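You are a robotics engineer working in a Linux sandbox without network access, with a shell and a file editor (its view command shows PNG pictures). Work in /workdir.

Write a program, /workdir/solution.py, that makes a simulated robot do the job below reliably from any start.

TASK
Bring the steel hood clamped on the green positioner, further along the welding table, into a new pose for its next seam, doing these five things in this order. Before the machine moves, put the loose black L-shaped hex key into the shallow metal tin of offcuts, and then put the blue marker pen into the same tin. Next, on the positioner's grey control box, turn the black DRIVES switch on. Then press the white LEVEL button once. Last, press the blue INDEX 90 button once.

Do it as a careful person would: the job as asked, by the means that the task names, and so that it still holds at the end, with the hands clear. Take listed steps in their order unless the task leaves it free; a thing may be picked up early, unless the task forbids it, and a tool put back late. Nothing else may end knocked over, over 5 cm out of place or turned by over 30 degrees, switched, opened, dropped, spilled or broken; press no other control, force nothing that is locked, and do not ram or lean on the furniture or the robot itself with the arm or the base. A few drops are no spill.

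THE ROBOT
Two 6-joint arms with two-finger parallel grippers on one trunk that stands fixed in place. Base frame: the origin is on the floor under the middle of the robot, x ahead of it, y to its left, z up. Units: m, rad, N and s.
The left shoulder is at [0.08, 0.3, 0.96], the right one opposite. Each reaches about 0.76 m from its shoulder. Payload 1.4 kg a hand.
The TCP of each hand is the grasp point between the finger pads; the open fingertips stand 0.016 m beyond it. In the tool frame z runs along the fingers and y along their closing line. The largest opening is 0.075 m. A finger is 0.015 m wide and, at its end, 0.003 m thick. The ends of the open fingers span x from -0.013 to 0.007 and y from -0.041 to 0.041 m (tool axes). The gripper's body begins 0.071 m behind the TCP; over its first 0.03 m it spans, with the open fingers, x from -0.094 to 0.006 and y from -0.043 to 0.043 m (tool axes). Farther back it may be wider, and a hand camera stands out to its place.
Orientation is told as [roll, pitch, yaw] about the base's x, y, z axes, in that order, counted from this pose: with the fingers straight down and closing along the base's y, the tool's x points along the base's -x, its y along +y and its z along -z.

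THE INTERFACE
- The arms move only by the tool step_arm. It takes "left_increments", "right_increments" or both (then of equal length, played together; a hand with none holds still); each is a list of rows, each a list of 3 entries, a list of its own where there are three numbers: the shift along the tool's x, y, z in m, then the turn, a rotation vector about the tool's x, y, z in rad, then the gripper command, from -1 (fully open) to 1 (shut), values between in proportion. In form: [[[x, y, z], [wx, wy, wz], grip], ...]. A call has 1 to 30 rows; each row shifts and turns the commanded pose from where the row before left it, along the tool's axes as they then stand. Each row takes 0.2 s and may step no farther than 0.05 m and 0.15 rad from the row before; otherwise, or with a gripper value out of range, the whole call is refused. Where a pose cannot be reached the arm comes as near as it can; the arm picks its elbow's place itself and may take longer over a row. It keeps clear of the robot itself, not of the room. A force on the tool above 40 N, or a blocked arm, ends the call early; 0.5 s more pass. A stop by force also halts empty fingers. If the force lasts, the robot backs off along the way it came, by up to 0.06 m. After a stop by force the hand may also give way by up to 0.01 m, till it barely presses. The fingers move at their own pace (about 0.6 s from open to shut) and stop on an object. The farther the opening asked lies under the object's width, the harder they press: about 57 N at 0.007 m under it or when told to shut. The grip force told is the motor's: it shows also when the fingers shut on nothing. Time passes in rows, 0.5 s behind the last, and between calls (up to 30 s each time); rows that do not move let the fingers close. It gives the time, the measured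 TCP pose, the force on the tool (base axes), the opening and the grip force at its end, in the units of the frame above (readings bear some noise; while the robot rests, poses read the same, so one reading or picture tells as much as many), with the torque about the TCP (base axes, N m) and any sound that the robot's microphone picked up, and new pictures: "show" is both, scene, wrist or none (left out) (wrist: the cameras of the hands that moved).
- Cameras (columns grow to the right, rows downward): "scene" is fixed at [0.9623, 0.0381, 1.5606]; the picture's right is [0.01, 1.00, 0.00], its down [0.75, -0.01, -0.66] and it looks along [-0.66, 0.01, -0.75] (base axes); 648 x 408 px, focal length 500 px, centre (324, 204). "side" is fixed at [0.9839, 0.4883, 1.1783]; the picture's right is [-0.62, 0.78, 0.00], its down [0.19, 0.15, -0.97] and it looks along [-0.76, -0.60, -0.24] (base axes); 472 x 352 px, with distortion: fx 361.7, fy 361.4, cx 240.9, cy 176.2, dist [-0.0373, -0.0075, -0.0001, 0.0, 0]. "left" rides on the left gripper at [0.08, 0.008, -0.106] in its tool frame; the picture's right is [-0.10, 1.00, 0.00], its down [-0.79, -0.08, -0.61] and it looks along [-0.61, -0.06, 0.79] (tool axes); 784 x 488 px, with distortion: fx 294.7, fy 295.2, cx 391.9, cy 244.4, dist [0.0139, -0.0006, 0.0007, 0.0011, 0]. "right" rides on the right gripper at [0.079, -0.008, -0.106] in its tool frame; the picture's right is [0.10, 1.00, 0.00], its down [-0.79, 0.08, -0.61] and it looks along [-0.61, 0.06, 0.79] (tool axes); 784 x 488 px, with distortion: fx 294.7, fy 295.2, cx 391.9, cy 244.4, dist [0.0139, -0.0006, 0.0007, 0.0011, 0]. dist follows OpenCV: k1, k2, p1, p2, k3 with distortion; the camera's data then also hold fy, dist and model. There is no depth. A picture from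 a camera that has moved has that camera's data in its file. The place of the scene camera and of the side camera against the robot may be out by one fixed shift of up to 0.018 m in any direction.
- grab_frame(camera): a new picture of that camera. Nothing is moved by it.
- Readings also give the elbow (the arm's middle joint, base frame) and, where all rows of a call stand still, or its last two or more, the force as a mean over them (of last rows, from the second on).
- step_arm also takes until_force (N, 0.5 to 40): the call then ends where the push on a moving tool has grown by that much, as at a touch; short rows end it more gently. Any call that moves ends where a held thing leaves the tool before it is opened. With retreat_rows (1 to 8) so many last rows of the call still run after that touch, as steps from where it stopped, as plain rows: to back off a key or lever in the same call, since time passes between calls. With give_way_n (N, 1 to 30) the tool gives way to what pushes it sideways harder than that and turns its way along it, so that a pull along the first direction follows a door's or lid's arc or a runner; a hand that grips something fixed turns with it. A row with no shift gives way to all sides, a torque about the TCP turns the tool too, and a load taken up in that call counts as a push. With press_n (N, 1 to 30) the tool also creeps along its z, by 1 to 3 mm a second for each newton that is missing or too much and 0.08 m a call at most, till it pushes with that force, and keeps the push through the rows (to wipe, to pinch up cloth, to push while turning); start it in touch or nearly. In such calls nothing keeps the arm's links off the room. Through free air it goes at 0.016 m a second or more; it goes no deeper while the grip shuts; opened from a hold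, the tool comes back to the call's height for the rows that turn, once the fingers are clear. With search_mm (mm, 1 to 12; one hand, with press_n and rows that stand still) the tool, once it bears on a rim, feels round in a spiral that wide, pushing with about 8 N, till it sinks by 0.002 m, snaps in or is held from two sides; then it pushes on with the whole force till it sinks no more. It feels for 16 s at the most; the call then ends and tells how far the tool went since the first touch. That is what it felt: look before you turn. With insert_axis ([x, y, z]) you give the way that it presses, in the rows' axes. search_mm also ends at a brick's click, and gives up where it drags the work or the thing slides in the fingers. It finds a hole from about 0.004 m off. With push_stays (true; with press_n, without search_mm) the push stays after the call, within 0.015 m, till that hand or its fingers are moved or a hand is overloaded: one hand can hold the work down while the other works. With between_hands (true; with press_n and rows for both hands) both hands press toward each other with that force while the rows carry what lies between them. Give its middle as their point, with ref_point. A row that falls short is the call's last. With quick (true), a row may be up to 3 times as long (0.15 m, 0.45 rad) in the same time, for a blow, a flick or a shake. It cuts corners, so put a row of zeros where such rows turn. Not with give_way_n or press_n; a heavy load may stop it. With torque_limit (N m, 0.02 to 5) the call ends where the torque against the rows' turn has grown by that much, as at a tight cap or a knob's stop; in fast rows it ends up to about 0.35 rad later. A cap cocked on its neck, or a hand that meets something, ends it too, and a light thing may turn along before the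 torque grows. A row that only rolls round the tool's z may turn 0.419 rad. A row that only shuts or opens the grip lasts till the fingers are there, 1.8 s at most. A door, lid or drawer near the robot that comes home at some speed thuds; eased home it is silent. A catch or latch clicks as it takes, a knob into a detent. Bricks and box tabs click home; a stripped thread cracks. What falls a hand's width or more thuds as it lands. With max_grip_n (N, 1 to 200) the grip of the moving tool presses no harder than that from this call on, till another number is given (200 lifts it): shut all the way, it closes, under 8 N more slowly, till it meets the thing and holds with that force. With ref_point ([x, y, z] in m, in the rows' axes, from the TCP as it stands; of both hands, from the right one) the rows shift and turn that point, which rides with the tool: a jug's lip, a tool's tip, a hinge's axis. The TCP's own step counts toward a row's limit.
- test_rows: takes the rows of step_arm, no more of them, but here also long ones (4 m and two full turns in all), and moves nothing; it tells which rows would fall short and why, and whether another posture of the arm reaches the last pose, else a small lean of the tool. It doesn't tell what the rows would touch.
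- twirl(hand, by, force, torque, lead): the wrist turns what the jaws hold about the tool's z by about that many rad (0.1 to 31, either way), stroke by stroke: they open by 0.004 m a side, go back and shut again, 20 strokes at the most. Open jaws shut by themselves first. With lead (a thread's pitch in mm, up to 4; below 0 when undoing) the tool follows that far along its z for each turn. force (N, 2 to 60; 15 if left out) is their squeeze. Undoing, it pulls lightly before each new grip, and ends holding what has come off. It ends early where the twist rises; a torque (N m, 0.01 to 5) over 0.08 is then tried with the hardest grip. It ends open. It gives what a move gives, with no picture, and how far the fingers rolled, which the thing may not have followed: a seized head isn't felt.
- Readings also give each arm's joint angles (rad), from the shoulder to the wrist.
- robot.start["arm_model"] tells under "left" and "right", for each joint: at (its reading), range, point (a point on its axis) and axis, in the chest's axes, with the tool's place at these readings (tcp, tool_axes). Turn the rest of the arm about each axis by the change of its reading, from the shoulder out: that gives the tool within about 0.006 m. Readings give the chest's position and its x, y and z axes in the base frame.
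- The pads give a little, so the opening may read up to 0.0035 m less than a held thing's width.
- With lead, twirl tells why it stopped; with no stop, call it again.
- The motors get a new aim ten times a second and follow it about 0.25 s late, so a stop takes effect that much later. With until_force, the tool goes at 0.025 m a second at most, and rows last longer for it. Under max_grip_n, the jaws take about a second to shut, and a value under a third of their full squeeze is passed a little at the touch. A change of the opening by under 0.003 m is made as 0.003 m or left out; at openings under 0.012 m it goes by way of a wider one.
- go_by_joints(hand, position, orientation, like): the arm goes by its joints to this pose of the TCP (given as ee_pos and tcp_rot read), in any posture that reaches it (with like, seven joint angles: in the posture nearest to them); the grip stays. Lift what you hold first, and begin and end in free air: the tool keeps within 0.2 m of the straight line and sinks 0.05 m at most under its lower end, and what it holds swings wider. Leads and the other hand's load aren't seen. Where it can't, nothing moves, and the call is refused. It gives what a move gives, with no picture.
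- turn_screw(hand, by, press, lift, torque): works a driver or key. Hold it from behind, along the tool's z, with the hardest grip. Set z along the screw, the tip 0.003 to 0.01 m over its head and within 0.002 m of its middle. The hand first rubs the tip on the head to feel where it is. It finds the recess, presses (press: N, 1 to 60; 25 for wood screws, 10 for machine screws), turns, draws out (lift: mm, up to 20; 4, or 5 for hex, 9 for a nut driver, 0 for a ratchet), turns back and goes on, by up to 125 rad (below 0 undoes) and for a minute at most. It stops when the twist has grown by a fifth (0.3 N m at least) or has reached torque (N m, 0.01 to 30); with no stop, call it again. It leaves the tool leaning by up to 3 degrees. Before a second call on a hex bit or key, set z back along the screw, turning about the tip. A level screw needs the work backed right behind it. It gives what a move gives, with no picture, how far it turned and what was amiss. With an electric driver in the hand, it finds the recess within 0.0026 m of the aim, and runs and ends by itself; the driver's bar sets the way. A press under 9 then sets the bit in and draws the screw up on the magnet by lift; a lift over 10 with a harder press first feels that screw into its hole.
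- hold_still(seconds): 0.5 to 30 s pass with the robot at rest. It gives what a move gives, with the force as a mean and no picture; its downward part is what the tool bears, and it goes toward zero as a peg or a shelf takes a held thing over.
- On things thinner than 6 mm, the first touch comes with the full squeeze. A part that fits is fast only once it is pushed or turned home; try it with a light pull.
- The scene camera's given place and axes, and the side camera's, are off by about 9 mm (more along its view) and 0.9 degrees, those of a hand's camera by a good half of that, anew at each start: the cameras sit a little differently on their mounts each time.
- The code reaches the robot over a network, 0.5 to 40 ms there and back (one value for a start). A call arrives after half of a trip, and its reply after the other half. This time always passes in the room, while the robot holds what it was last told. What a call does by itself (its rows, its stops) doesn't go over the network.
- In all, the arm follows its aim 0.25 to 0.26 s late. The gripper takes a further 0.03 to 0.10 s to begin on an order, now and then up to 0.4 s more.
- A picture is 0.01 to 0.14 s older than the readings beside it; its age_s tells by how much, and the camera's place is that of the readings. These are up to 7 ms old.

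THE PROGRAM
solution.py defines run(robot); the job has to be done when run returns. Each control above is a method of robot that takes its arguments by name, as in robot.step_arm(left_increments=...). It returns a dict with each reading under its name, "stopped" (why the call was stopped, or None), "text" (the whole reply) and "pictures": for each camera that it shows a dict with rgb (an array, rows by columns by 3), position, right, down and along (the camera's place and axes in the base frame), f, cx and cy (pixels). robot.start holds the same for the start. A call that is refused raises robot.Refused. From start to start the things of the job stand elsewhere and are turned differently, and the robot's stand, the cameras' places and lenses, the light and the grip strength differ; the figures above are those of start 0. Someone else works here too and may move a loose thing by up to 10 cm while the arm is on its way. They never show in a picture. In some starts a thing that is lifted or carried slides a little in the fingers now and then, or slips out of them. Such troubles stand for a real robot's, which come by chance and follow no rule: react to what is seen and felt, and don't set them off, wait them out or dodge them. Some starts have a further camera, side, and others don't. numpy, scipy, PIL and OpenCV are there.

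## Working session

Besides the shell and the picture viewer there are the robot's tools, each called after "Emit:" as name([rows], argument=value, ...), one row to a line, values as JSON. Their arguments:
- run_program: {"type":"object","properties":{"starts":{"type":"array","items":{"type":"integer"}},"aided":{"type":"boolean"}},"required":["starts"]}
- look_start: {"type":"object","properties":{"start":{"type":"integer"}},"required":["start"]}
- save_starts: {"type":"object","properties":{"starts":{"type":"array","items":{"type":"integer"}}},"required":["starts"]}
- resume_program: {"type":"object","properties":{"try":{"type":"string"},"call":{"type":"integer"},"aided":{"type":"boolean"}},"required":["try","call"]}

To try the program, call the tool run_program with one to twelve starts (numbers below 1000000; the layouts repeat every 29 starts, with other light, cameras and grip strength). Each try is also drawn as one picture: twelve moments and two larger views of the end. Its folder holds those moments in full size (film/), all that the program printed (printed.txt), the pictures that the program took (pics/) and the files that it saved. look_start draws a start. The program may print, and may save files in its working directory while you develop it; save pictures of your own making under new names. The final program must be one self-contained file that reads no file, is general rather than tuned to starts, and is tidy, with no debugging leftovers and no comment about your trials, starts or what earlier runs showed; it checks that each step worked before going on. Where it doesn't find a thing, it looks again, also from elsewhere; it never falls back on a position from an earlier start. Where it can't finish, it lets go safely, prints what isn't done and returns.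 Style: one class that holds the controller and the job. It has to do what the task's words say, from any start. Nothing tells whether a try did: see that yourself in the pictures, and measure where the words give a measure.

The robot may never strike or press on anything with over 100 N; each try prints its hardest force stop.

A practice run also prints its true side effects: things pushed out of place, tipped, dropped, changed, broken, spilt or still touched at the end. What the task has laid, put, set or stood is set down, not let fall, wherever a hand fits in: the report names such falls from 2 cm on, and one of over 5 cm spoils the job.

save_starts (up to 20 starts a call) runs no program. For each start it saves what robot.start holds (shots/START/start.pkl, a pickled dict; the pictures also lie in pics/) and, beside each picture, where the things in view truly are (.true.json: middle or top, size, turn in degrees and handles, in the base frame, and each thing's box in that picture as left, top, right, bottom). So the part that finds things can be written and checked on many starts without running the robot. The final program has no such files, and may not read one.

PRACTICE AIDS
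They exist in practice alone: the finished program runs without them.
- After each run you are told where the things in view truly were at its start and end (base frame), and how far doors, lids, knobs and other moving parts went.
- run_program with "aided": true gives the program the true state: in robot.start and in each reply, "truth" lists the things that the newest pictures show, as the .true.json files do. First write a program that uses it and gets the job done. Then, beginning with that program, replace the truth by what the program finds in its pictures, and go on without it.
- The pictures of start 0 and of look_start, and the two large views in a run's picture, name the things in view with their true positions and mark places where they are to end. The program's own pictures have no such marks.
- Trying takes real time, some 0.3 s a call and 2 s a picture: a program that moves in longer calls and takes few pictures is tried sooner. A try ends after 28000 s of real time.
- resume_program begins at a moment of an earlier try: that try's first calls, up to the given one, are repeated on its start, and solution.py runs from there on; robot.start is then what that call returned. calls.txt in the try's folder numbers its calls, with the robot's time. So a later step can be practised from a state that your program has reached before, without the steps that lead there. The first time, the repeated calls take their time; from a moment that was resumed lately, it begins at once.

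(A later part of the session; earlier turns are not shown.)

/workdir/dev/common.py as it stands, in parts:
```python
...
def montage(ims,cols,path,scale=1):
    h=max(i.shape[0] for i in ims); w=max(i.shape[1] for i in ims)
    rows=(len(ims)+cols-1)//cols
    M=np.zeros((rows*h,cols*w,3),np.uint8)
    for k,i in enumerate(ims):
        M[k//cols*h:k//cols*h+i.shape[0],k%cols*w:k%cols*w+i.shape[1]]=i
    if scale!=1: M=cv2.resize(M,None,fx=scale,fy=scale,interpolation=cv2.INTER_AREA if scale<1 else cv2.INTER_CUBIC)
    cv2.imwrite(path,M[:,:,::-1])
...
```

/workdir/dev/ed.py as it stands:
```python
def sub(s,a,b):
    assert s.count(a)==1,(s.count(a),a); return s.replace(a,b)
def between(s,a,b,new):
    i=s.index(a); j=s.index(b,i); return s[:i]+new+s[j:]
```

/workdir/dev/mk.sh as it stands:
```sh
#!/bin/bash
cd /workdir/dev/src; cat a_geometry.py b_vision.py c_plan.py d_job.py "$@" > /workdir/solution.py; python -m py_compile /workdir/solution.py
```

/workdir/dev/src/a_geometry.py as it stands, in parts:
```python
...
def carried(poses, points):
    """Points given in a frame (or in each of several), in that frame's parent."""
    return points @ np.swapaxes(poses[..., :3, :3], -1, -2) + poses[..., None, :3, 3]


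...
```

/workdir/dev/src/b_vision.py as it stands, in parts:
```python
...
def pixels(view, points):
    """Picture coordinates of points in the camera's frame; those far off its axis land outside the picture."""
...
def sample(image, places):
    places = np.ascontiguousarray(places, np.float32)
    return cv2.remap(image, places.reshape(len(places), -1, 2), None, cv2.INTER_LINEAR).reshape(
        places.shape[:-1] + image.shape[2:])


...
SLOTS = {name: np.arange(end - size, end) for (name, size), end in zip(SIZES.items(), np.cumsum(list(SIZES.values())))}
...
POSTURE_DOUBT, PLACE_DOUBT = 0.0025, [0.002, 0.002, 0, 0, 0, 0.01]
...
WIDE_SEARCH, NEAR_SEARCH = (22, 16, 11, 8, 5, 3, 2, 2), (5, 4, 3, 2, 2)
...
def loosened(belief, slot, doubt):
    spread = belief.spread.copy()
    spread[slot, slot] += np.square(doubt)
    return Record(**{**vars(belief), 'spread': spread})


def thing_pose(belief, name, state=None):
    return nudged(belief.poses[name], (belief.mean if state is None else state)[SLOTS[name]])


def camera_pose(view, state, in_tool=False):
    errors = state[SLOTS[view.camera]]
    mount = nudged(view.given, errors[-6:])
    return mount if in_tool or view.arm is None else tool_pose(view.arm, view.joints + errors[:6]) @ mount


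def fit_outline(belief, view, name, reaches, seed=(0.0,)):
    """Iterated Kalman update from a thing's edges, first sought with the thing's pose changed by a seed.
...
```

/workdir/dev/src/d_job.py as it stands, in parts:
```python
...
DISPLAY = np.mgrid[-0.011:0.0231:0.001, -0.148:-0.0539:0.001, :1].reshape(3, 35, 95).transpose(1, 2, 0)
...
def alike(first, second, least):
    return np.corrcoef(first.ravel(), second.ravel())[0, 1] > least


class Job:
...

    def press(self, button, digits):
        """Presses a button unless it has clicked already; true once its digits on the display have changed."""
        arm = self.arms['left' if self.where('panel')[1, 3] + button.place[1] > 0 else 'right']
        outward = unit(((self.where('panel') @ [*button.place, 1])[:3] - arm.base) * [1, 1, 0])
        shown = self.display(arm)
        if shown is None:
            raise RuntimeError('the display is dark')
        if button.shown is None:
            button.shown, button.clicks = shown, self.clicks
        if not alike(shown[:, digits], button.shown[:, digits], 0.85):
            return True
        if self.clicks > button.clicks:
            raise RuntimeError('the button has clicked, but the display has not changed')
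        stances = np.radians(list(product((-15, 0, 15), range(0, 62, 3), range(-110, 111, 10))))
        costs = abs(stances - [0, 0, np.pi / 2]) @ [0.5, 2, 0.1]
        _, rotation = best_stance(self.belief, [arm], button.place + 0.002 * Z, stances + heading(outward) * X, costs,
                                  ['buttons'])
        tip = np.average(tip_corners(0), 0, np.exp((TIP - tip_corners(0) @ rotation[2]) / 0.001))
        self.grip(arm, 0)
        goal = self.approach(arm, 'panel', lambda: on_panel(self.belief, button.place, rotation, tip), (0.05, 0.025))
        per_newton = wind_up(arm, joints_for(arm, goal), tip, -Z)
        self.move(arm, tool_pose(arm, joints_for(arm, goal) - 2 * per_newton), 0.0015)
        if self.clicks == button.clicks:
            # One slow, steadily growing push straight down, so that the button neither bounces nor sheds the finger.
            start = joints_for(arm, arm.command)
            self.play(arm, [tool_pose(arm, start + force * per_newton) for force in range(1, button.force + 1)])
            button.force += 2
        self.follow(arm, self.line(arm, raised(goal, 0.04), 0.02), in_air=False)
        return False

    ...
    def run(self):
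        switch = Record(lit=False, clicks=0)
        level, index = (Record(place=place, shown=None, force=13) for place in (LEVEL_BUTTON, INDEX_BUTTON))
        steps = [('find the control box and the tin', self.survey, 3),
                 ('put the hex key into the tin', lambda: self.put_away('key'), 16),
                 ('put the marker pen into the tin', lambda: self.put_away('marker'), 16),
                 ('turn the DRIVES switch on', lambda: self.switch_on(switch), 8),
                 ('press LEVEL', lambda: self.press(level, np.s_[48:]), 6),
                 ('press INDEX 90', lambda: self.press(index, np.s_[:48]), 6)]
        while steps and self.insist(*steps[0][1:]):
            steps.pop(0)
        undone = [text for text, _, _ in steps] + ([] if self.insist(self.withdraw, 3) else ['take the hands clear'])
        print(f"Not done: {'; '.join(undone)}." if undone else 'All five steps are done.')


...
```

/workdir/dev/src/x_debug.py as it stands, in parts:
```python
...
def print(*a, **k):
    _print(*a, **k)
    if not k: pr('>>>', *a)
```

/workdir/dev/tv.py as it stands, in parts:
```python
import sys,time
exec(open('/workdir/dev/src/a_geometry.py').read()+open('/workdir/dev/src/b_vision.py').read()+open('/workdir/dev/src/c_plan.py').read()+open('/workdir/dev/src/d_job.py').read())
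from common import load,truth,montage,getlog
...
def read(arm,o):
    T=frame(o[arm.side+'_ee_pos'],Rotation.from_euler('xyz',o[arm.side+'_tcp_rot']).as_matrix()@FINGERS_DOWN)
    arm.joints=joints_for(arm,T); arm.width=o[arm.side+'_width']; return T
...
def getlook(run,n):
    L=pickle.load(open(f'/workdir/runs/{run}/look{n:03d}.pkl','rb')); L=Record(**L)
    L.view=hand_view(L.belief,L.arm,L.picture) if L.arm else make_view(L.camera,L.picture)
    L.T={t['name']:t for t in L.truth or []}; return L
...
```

View /workdir/runs/026_start209/film.png

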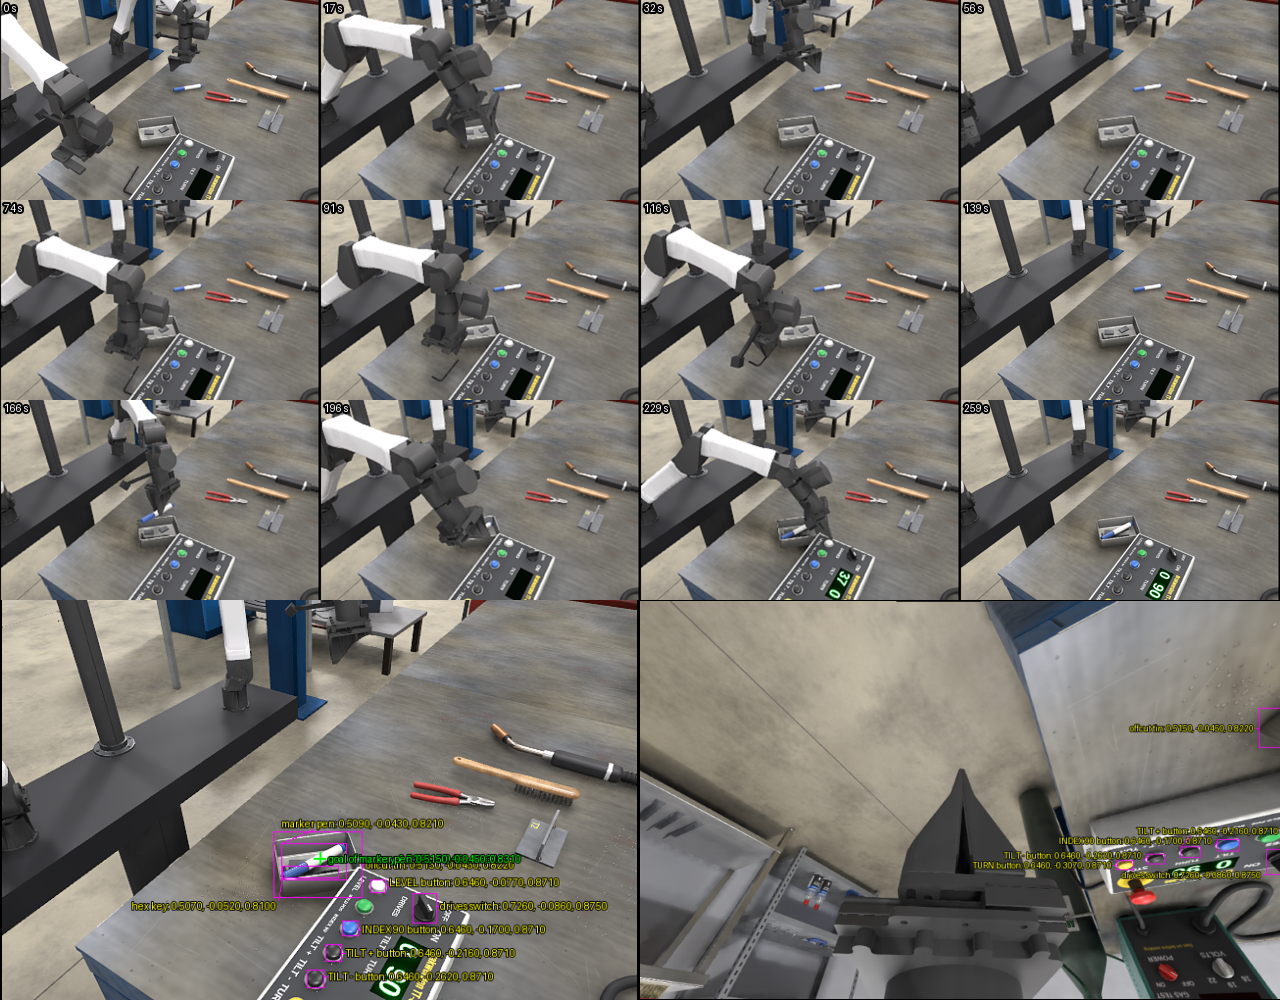

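```bash
cd /workdir; ls runs/026_start209/pics | grep -v json | tr '\n' ' '; ls runs/026_start209/film | tr '\n' ' '; cat runs/026_start209/pics/$(ls runs/026_start209/pics | grep json | tail -1) | head -c 900; sed -n 1,60p dev/common.py
```

```text
000_left.png 000_right.png 000_scene.png 000_side.png 003_left.png 004_right.png 008_scene.png 012_right.png 015_scene.png 019_left.png 026_right.png 030_scene.png 033_right.png 037_right.png 039_right.png 055_right.png 058_right.png 060_right.png 070_right.png 072_right.png 074_right.png 083_right.png 085_scene.png 087_left.png 091_left.png 093_left.png 103_left.png 106_left.png 110_left.png 123_right.png 125_right.png 126_right.png 130_right.png 132_right.png 149_right.png 150_right.png 152_right.png 155_right.png 156_right.png 158_right.png 160_right.png 163_right.png 169_right.png 170_right.png 172_right.png 174_right.png 175_right.png 177_right.png 180_right.png 182_right.png 187_right.png 188_right.png 190_right.png 00_0s.png 01_17s.png 02_32s.png 03_56s.png 04_74s.png 05_91s.png 06_116s.png 07_139s.png 08_166s.png 09_196s.png 10_229s.png 11_259s.png {"position": [0.6001, -0.2574, 1.1058], "right": [-0.7447, -0.4541, -0.4891], "down": [-0.653, 0.6475, 0.3929], "along": [0.1383, 0.612, -0.7787], "f": 294.7, "cx": 391.9, "cy": 244.4, "fy": 295.2, "dist": [0.0139, -0.0006, 0.0007, 0.0011, 0], "model": "radial", "age_s": 0.042}import pickle, json, numpy as np, cv2, glob, os
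def load(s):
    d=pickle.load(open(f'/workdir/shots/{s}/start.pkl','rb'))
    return d
def truth(s):
    T={}
    for c in ['scene','left','right','side']:
        p=f'/workdir/shots/{s}/pics/000_{c}.true.json'
        if os.path.exists(p):
            for t in json.load(open(p))['things']:
                n=t['name']
                if n=='steel offcut':
                    T.setdefault('offcuts',[])
                    if not any(o['centre']==t['centre'] for o in T['offcuts']): T['offcuts'].append(t)
                else: T.setdefault(n,t)
    return T
def montage(ims,cols,path,scale=1):
    h=max(i.shape[0] for i in ims); w=max(i.shape[1] for i in ims)
    rows=(len(ims)+cols-1)//cols
    M=np.zeros((rows*h,cols*w,3),np.uint8)
    for k,i in enumerate(ims):
        M[k//cols*h:k//cols*h+i.shape[0],k%cols*w:k%cols*w+i.shape[1]]=i
    if scale!=1: M=cv2.resize(M,None,fx=scale,fy=scale,interpolation=cv2.INTER_AREA if scale<1 else cv2.INTER_CUBIC)
    cv2.imwrite(path,M[:,:,::-1])
from scipy.spatial.transform import Rotation as Rot
from scipy.optimize import least_squares
np.set_printoptions(precision=4,suppress=True,linewidth=170)
def KD(p):
    return np.array([[p['f'],0,p['cx']],[0,p.get('fy',p['f']),p['cy']],[0,0,1.]]),np.array(p.get('dist',np.zeros(5)),float)
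def campose(p):
    R=np.array([p['right'],p['down'],p['along']]).T; u,_,vt=np.linalg.svd(R)
    return np.array(p['position'],float),u@vt
def proj(p,P,pose=None):
    c,R=pose or campose(p); K,D=KD(p); X=(np.atleast_2d(P)-c)@R
    x=X[:,0]/X[:,2];y=X[:,1]/X[:,2];r2=x*x+y*y; k=1+D[0]*r2+D[1]*r2*r2
    xd=x*k+2*D[2]*x*y+D[3]*(r2+2*x*x); yd=y*k+D[2]*(r2+2*y*y)+2*D[3]*x*y
    return np.c_[K[0,0]*xd+K[0,2],K[1,1]*yd+K[1,2]]
def ray(p,uv,pose=None):
    c,R=pose or campose(p); K,D=KD(p)
    n=cv2.undistortPoints(np.array(uv,float).reshape(-1,1,2),K,D).reshape(-1,2)
    return c,np.c_[n,np.ones(len(n))]@R.T
def onz(p,uv,z,pose=None):
    c,d=ray(p,uv,pose); return c+d*((z-c[2])/d[:,2])[:,None]
def rect(p,x0,x1,y0,y1,z,res,pose=None):
    xs=np.arange(x1,x0,-res); ys=np.arange(y1,y0,-res); X,Y=np.meshgrid(xs,ys,indexing='ij')
    uv=proj(p,np.c_[X.ravel(),Y.ravel(),np.full(X.size,z)],pose).astype(np.float32)
    return cv2.remap(p['rgb'],uv[:,0].reshape(X.shape),uv[:,1].reshape(X.shape),cv2.INTER_CUBIC)
def getlog(r): return pickle.load(open(f'/workdir/runs/{r}/log.pkl','rb'))
```

```bash
cd /workdir/dev; cat > disp.py <<'E'
import sys,glob,cv2,numpy as np
from common import montage
ims=[]
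for d in sorted(sum((glob.glob(f'/workdir/runs/{p}*') for p in sys.argv[1:]),[])):
    f=sorted(p for p in glob.glob(d+'/pics/*.png'))[-1]
    im=cv2.imread(f)[:,:,::-1].astype(int)
    g=((im[...,1]-im[...,0]>25)&(im[...,1]-im[...,2]>10)&(im[...,1]>150)).astype(np.float32)
    dark=(im.mean(2)<45).astype(np.float32)
    s=cv2.blur(g,(50,50))*cv2.blur(dark,(50,50)); y,x=np.unravel_index(s.argmax(),s.shape)
    c=cv2.resize(cv2.getRectSubPix(im.astype(np.uint8),(200,160),(float(x),float(y))),None,fx=1.2,fy=1.2)
    cv2.putText(c,d.split('start')[-1],(3,16),0,.6,(255,255,0),2); ims.append(c)
montage(ims,6,'z.png')
E
python disp.py 026 025
```

```text
(no output)
```

View /workdir/dev/z.png

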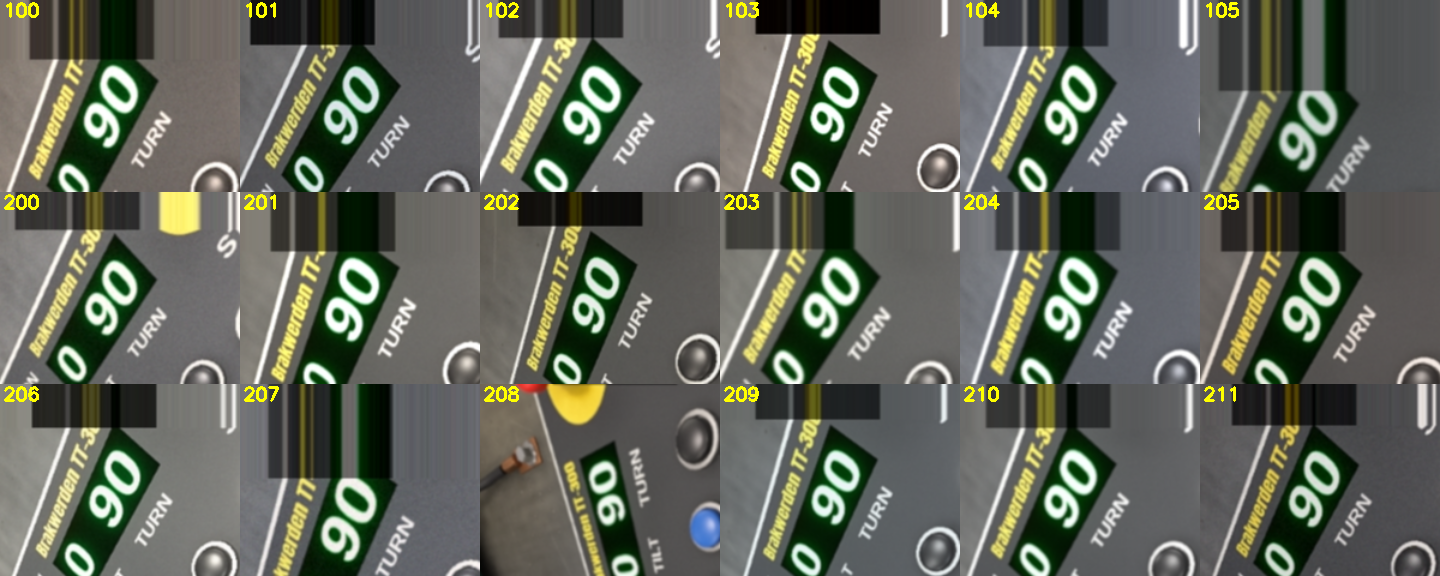

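```bash
cd /workdir/dev; cat > t25.py <<'E'
from tv import *
import re
for d in sorted(glob.glob('/workdir/runs/025*')+glob.glob('/workdir/runs/02[01]*')+glob.glob('/workdir/runs/019*')):
    run=d.split('/')[-1]; last=None; ns=[]
    for l in open(d+'/trace.txt'):
        m=re.match(r'\s+ok L(\d+) panel',l)
        if m: last=int(m.group(1))
        if re.match(r'\s+display \d',l): ns.append(last)
    P=[];out=[]
    for n in ns:
        L=getlook(run,n); b,f=fit_outline(loosened(L.belief,SLOTS['panel'],PLACE_DOUBT),L.view,'panel',WIDE_SEARCH[2:])
        u=pixels(L.view,carried(inv(camera_pose(L.view,b.mean))@thing_pose(b,'panel'),DISPLAY))
        P.append(cv2.GaussianBlur(sample(L.view.channels[...,0],u),(0,0),1)); out.append('%s%.2f/%d'%(L.camera[0],sample(L.view.clear,u).mean(),u[...,1].min()))
    c=lambda a,b,s:np.corrcoef(a[:,s].ravel(),b[:,s].ravel())[0,1]
    print(run[4:],*out,'| same: %.2f %.2f'%(c(P[1],P[2],np.s_[:48]),c(P[-2],P[-1],np.s_[48:])),'changed: %.2f %.2f'%(c(P[1],P[2],np.s_[48:]),c(P[-2],P[-1],np.s_[:48])))
E
python t25.py
```

```text
start10 r1.00/92 r1.00/91 r1.00/5 r1.00/10 r1.00/-2 | same: 0.09 0.07 changed: 0.13 0.20
start11 r1.00/101 r1.00/93 r0.99/-3 r1.00/0 r1.00/0 | same: 0.09 0.06 changed: 0.12 0.20
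start12 r1.00/93 l1.00/44 l1.00/40 r1.00/-1 r0.98/-9 | same: 0.09 0.09 changed: 0.15 0.19
start13 r1.00/95 r1.00/91 r0.99/-7 r1.00/7 r0.99/-3 | same: 0.08 0.07 changed: 0.13 0.19
start14 r1.00/89 r1.00/83 r1.00/-2 r1.00/2 r0.99/-3 | same: 0.09 0.09 changed: 0.14 0.19
start15 r1.00/95 r1.00/95 r1.00/4 r1.00/5 r1.00/5 | same: 0.09 0.08 changed: 0.15 0.20
start16 r1.00/92 r1.00/89 r0.99/-5 r1.00/5 r1.00/6 | same: 0.09 0.09 changed: 0.15 0.20
start18 r1.00/98 l1.00/65 l1.00/43 r1.00/95 r1.00/5 | same: 0.09 0.06 changed: 0.16 0.17
start19 r1.00/94 l1.00/44 l1.00/16 r1.00/5 r0.99/-7 | same: 0.10 0.07 changed: 0.15 0.21
start20 r1.00/99 r1.00/97 r1.00/6 r1.00/16 r1.00/13 | same: 0.09 0.08 changed: 0.14 0.18
start21 r1.00/96 r1.00/86 r1.00/0 r1.00/1 r0.99/-6 | same: 0.09 0.07 changed: 0.13 0.20
start22 r1.00/97 r1.00/92 r1.00/5 r1.00/11 r1.00/15 | same: 0.09 0.07 changed: 0.12 0.19
start23 r1.00/84 r1.00/82 r0.97/-13 r0.99/-6 r0.96/-15 | same: 0.09 0.07 changed: 0.14 0.21
start24 r1.00/94 r1.00/88 r0.99/-7 r1.00/-1 r1.00/-1 | same: 0.10 0.09 changed: 0.14 0.20
start25 r1.00/96 l1.00/49 l1.00/33 r1.00/95 r1.00/11 | same: 0.10 0.07 changed: 0.15 0.18
start26 r1.00/88 l1.00/40 l1.00/36 r1.00/77 r0.98/-12 | same: 0.08 0.07 changed: 0.16 0.19
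start27 r1.00/100 r1.00/92 r1.00/9 r1.00/5 r1.00/1 | same: 0.08 0.08 changed: 0.14 0.19
start28 r1.00/102 r1.00/97 r1.00/6 r1.00/14 r1.00/23 | same: 0.09 0.07 changed: 0.13 0.18
start100 r1.00/95 r1.00/91 r0.99/-6 r1.00/-1 r0.98/-11 | same: 0.09 0.08 changed: 0.16 0.20
start101 r1.00/96 r1.00/87 r1.00/0 r1.00/5 r1.00/0 | same: 0.08 0.06 changed: 0.12 0.20
start102 r1.00/101 r1.00/99 r1.00/5 r1.00/18 r1.00/7 | same: 0.09 0.08 changed: 0.15 0.21
start103 r1.00/102 r1.00/95 r1.00/8 r1.00/15 r1.00/11 | same: 0.08 0.06 changed: 0.12 0.18
start104 r1.00/101 l1.00/56 l1.00/37 r1.00/8 r1.00/0 | same: 0.10 0.08 changed: 0.17 0.20
start105 r1.00/82 l1.00/58 l1.00/43 r1.00/78 r0.93/-23 | same: 0.09 0.07 changed: 0.16 0.22
```

```bash
cd /workdir/dev; python - <<'E'
s=open('t25.py').read()
s=s[:s.index("    print(run[4:]")]+'''    print(run[4:],'same state: %.2f %.2f %.2f'%(c(P[0],P[1],np.s_[:]),c(P[2],P[3],np.s_[:48]),c(P[2],P[3],np.s_[:])),'changed: %.2f %.2f'%(c(P[1],P[2],np.s_[:]),c(P[3],P[4],np.s_[:])))
    if run[4:] in('start105','start23','start12'): IM+=[np.dstack([np.clip(p,0,255).astype(np.uint8)[::-1,::-1]]*3) for p in P]
montage(IM,5,'z.png',2.5)
'''
open('t26.py','w').write('IM=[]\n'+s)
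E
python t26.py
```

```text
start10 same state: 1.00 1.00 1.00 changed: 0.11 0.13
start11 same state: 1.00 1.00 1.00 changed: 0.11 0.13
start12 same state: 0.98 0.99 0.99 changed: 0.12 0.14
start13 same state: 1.00 1.00 1.00 changed: 0.11 0.13
start14 same state: 1.00 1.00 1.00 changed: 0.11 0.13
start15 same state: 1.00 1.00 1.00 changed: 0.12 0.13
start16 same state: 1.00 1.00 1.00 changed: 0.12 0.13
start18 same state: 0.99 1.00 0.99 changed: 0.12 0.12
start19 same state: 1.00 0.99 0.99 changed: 0.12 0.13
start20 same state: 1.00 1.00 1.00 changed: 0.11 0.12
start21 same state: 1.00 1.00 1.00 changed: 0.11 0.13
start22 same state: 1.00 1.00 1.00 changed: 0.11 0.12
start23 same state: 1.00 1.00 1.00 changed: 0.12 0.13
start24 same state: 1.00 1.00 1.00 changed: 0.12 0.14
start25 same state: 0.99 1.00 1.00 changed: 0.12 0.12
start26 same state: 0.99 1.00 1.00 changed: 0.12 0.13
start27 same state: 1.00 1.00 1.00 changed: 0.11 0.13
start28 same state: 1.00 1.00 1.00 changed: 0.11 0.12
start100 same state: 1.00 1.00 1.00 changed: 0.12 0.13
start101 same state: 1.00 1.00 1.00 changed: 0.10 0.13
start102 same state: 1.00 1.00 1.00 changed: 0.12 0.14
start103 same state: 1.00 1.00 1.00 changed: 0.10 0.12
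start104 same state: 0.99 0.99 0.99 changed: 0.13 0.13
start105 same state: 0.99 1.00 1.00 changed: 0.12 0.14
```

View /workdir/dev/z.png

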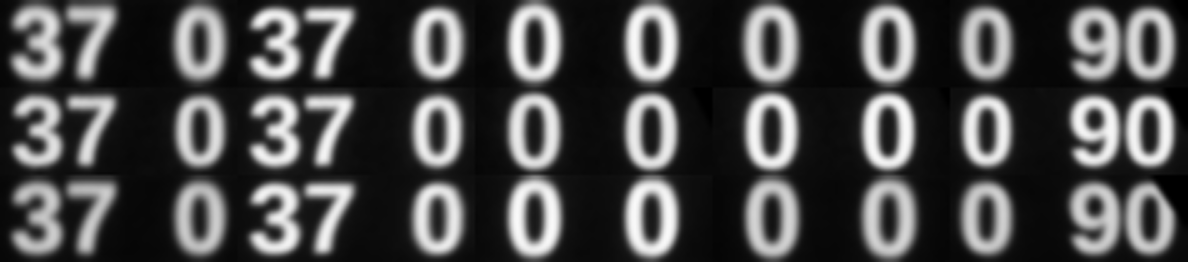

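```bash
cd /workdir/dev; python - <<'E'
from ed import *
p='src/d_job.py'; s=open(p).read()
s=sub(s,'def press(self, button, digits):','def press(self, button):')
s=sub(s,'true once its digits on the display have changed','true once the angles on the display have changed')
s=sub(s,'alike(shown[:, digits], button.shown[:, digits], 0.85)','alike(shown, button.shown, 0.8)')
s=sub(s,'self.press(level, np.s_[48:])','self.press(level)')
s=sub(s,'self.press(index, np.s_[:48])','self.press(index)')
open(p,'w').write(s)
E
cp /workdir/solution.py /workdir/dev/solution_026.py; ./mk.sh x_debug.py; python -c "print([(s,s%29) for s in (212,213,214,215,222,223,224,225,226,227,228,216)])"
```

```text
[(212, 9), (213, 10), (214, 11), (215, 12), (222, 19), (223, 20), (224, 21), (225, 22), (226, 23), (227, 24), (228, 25), (216, 13)]
```

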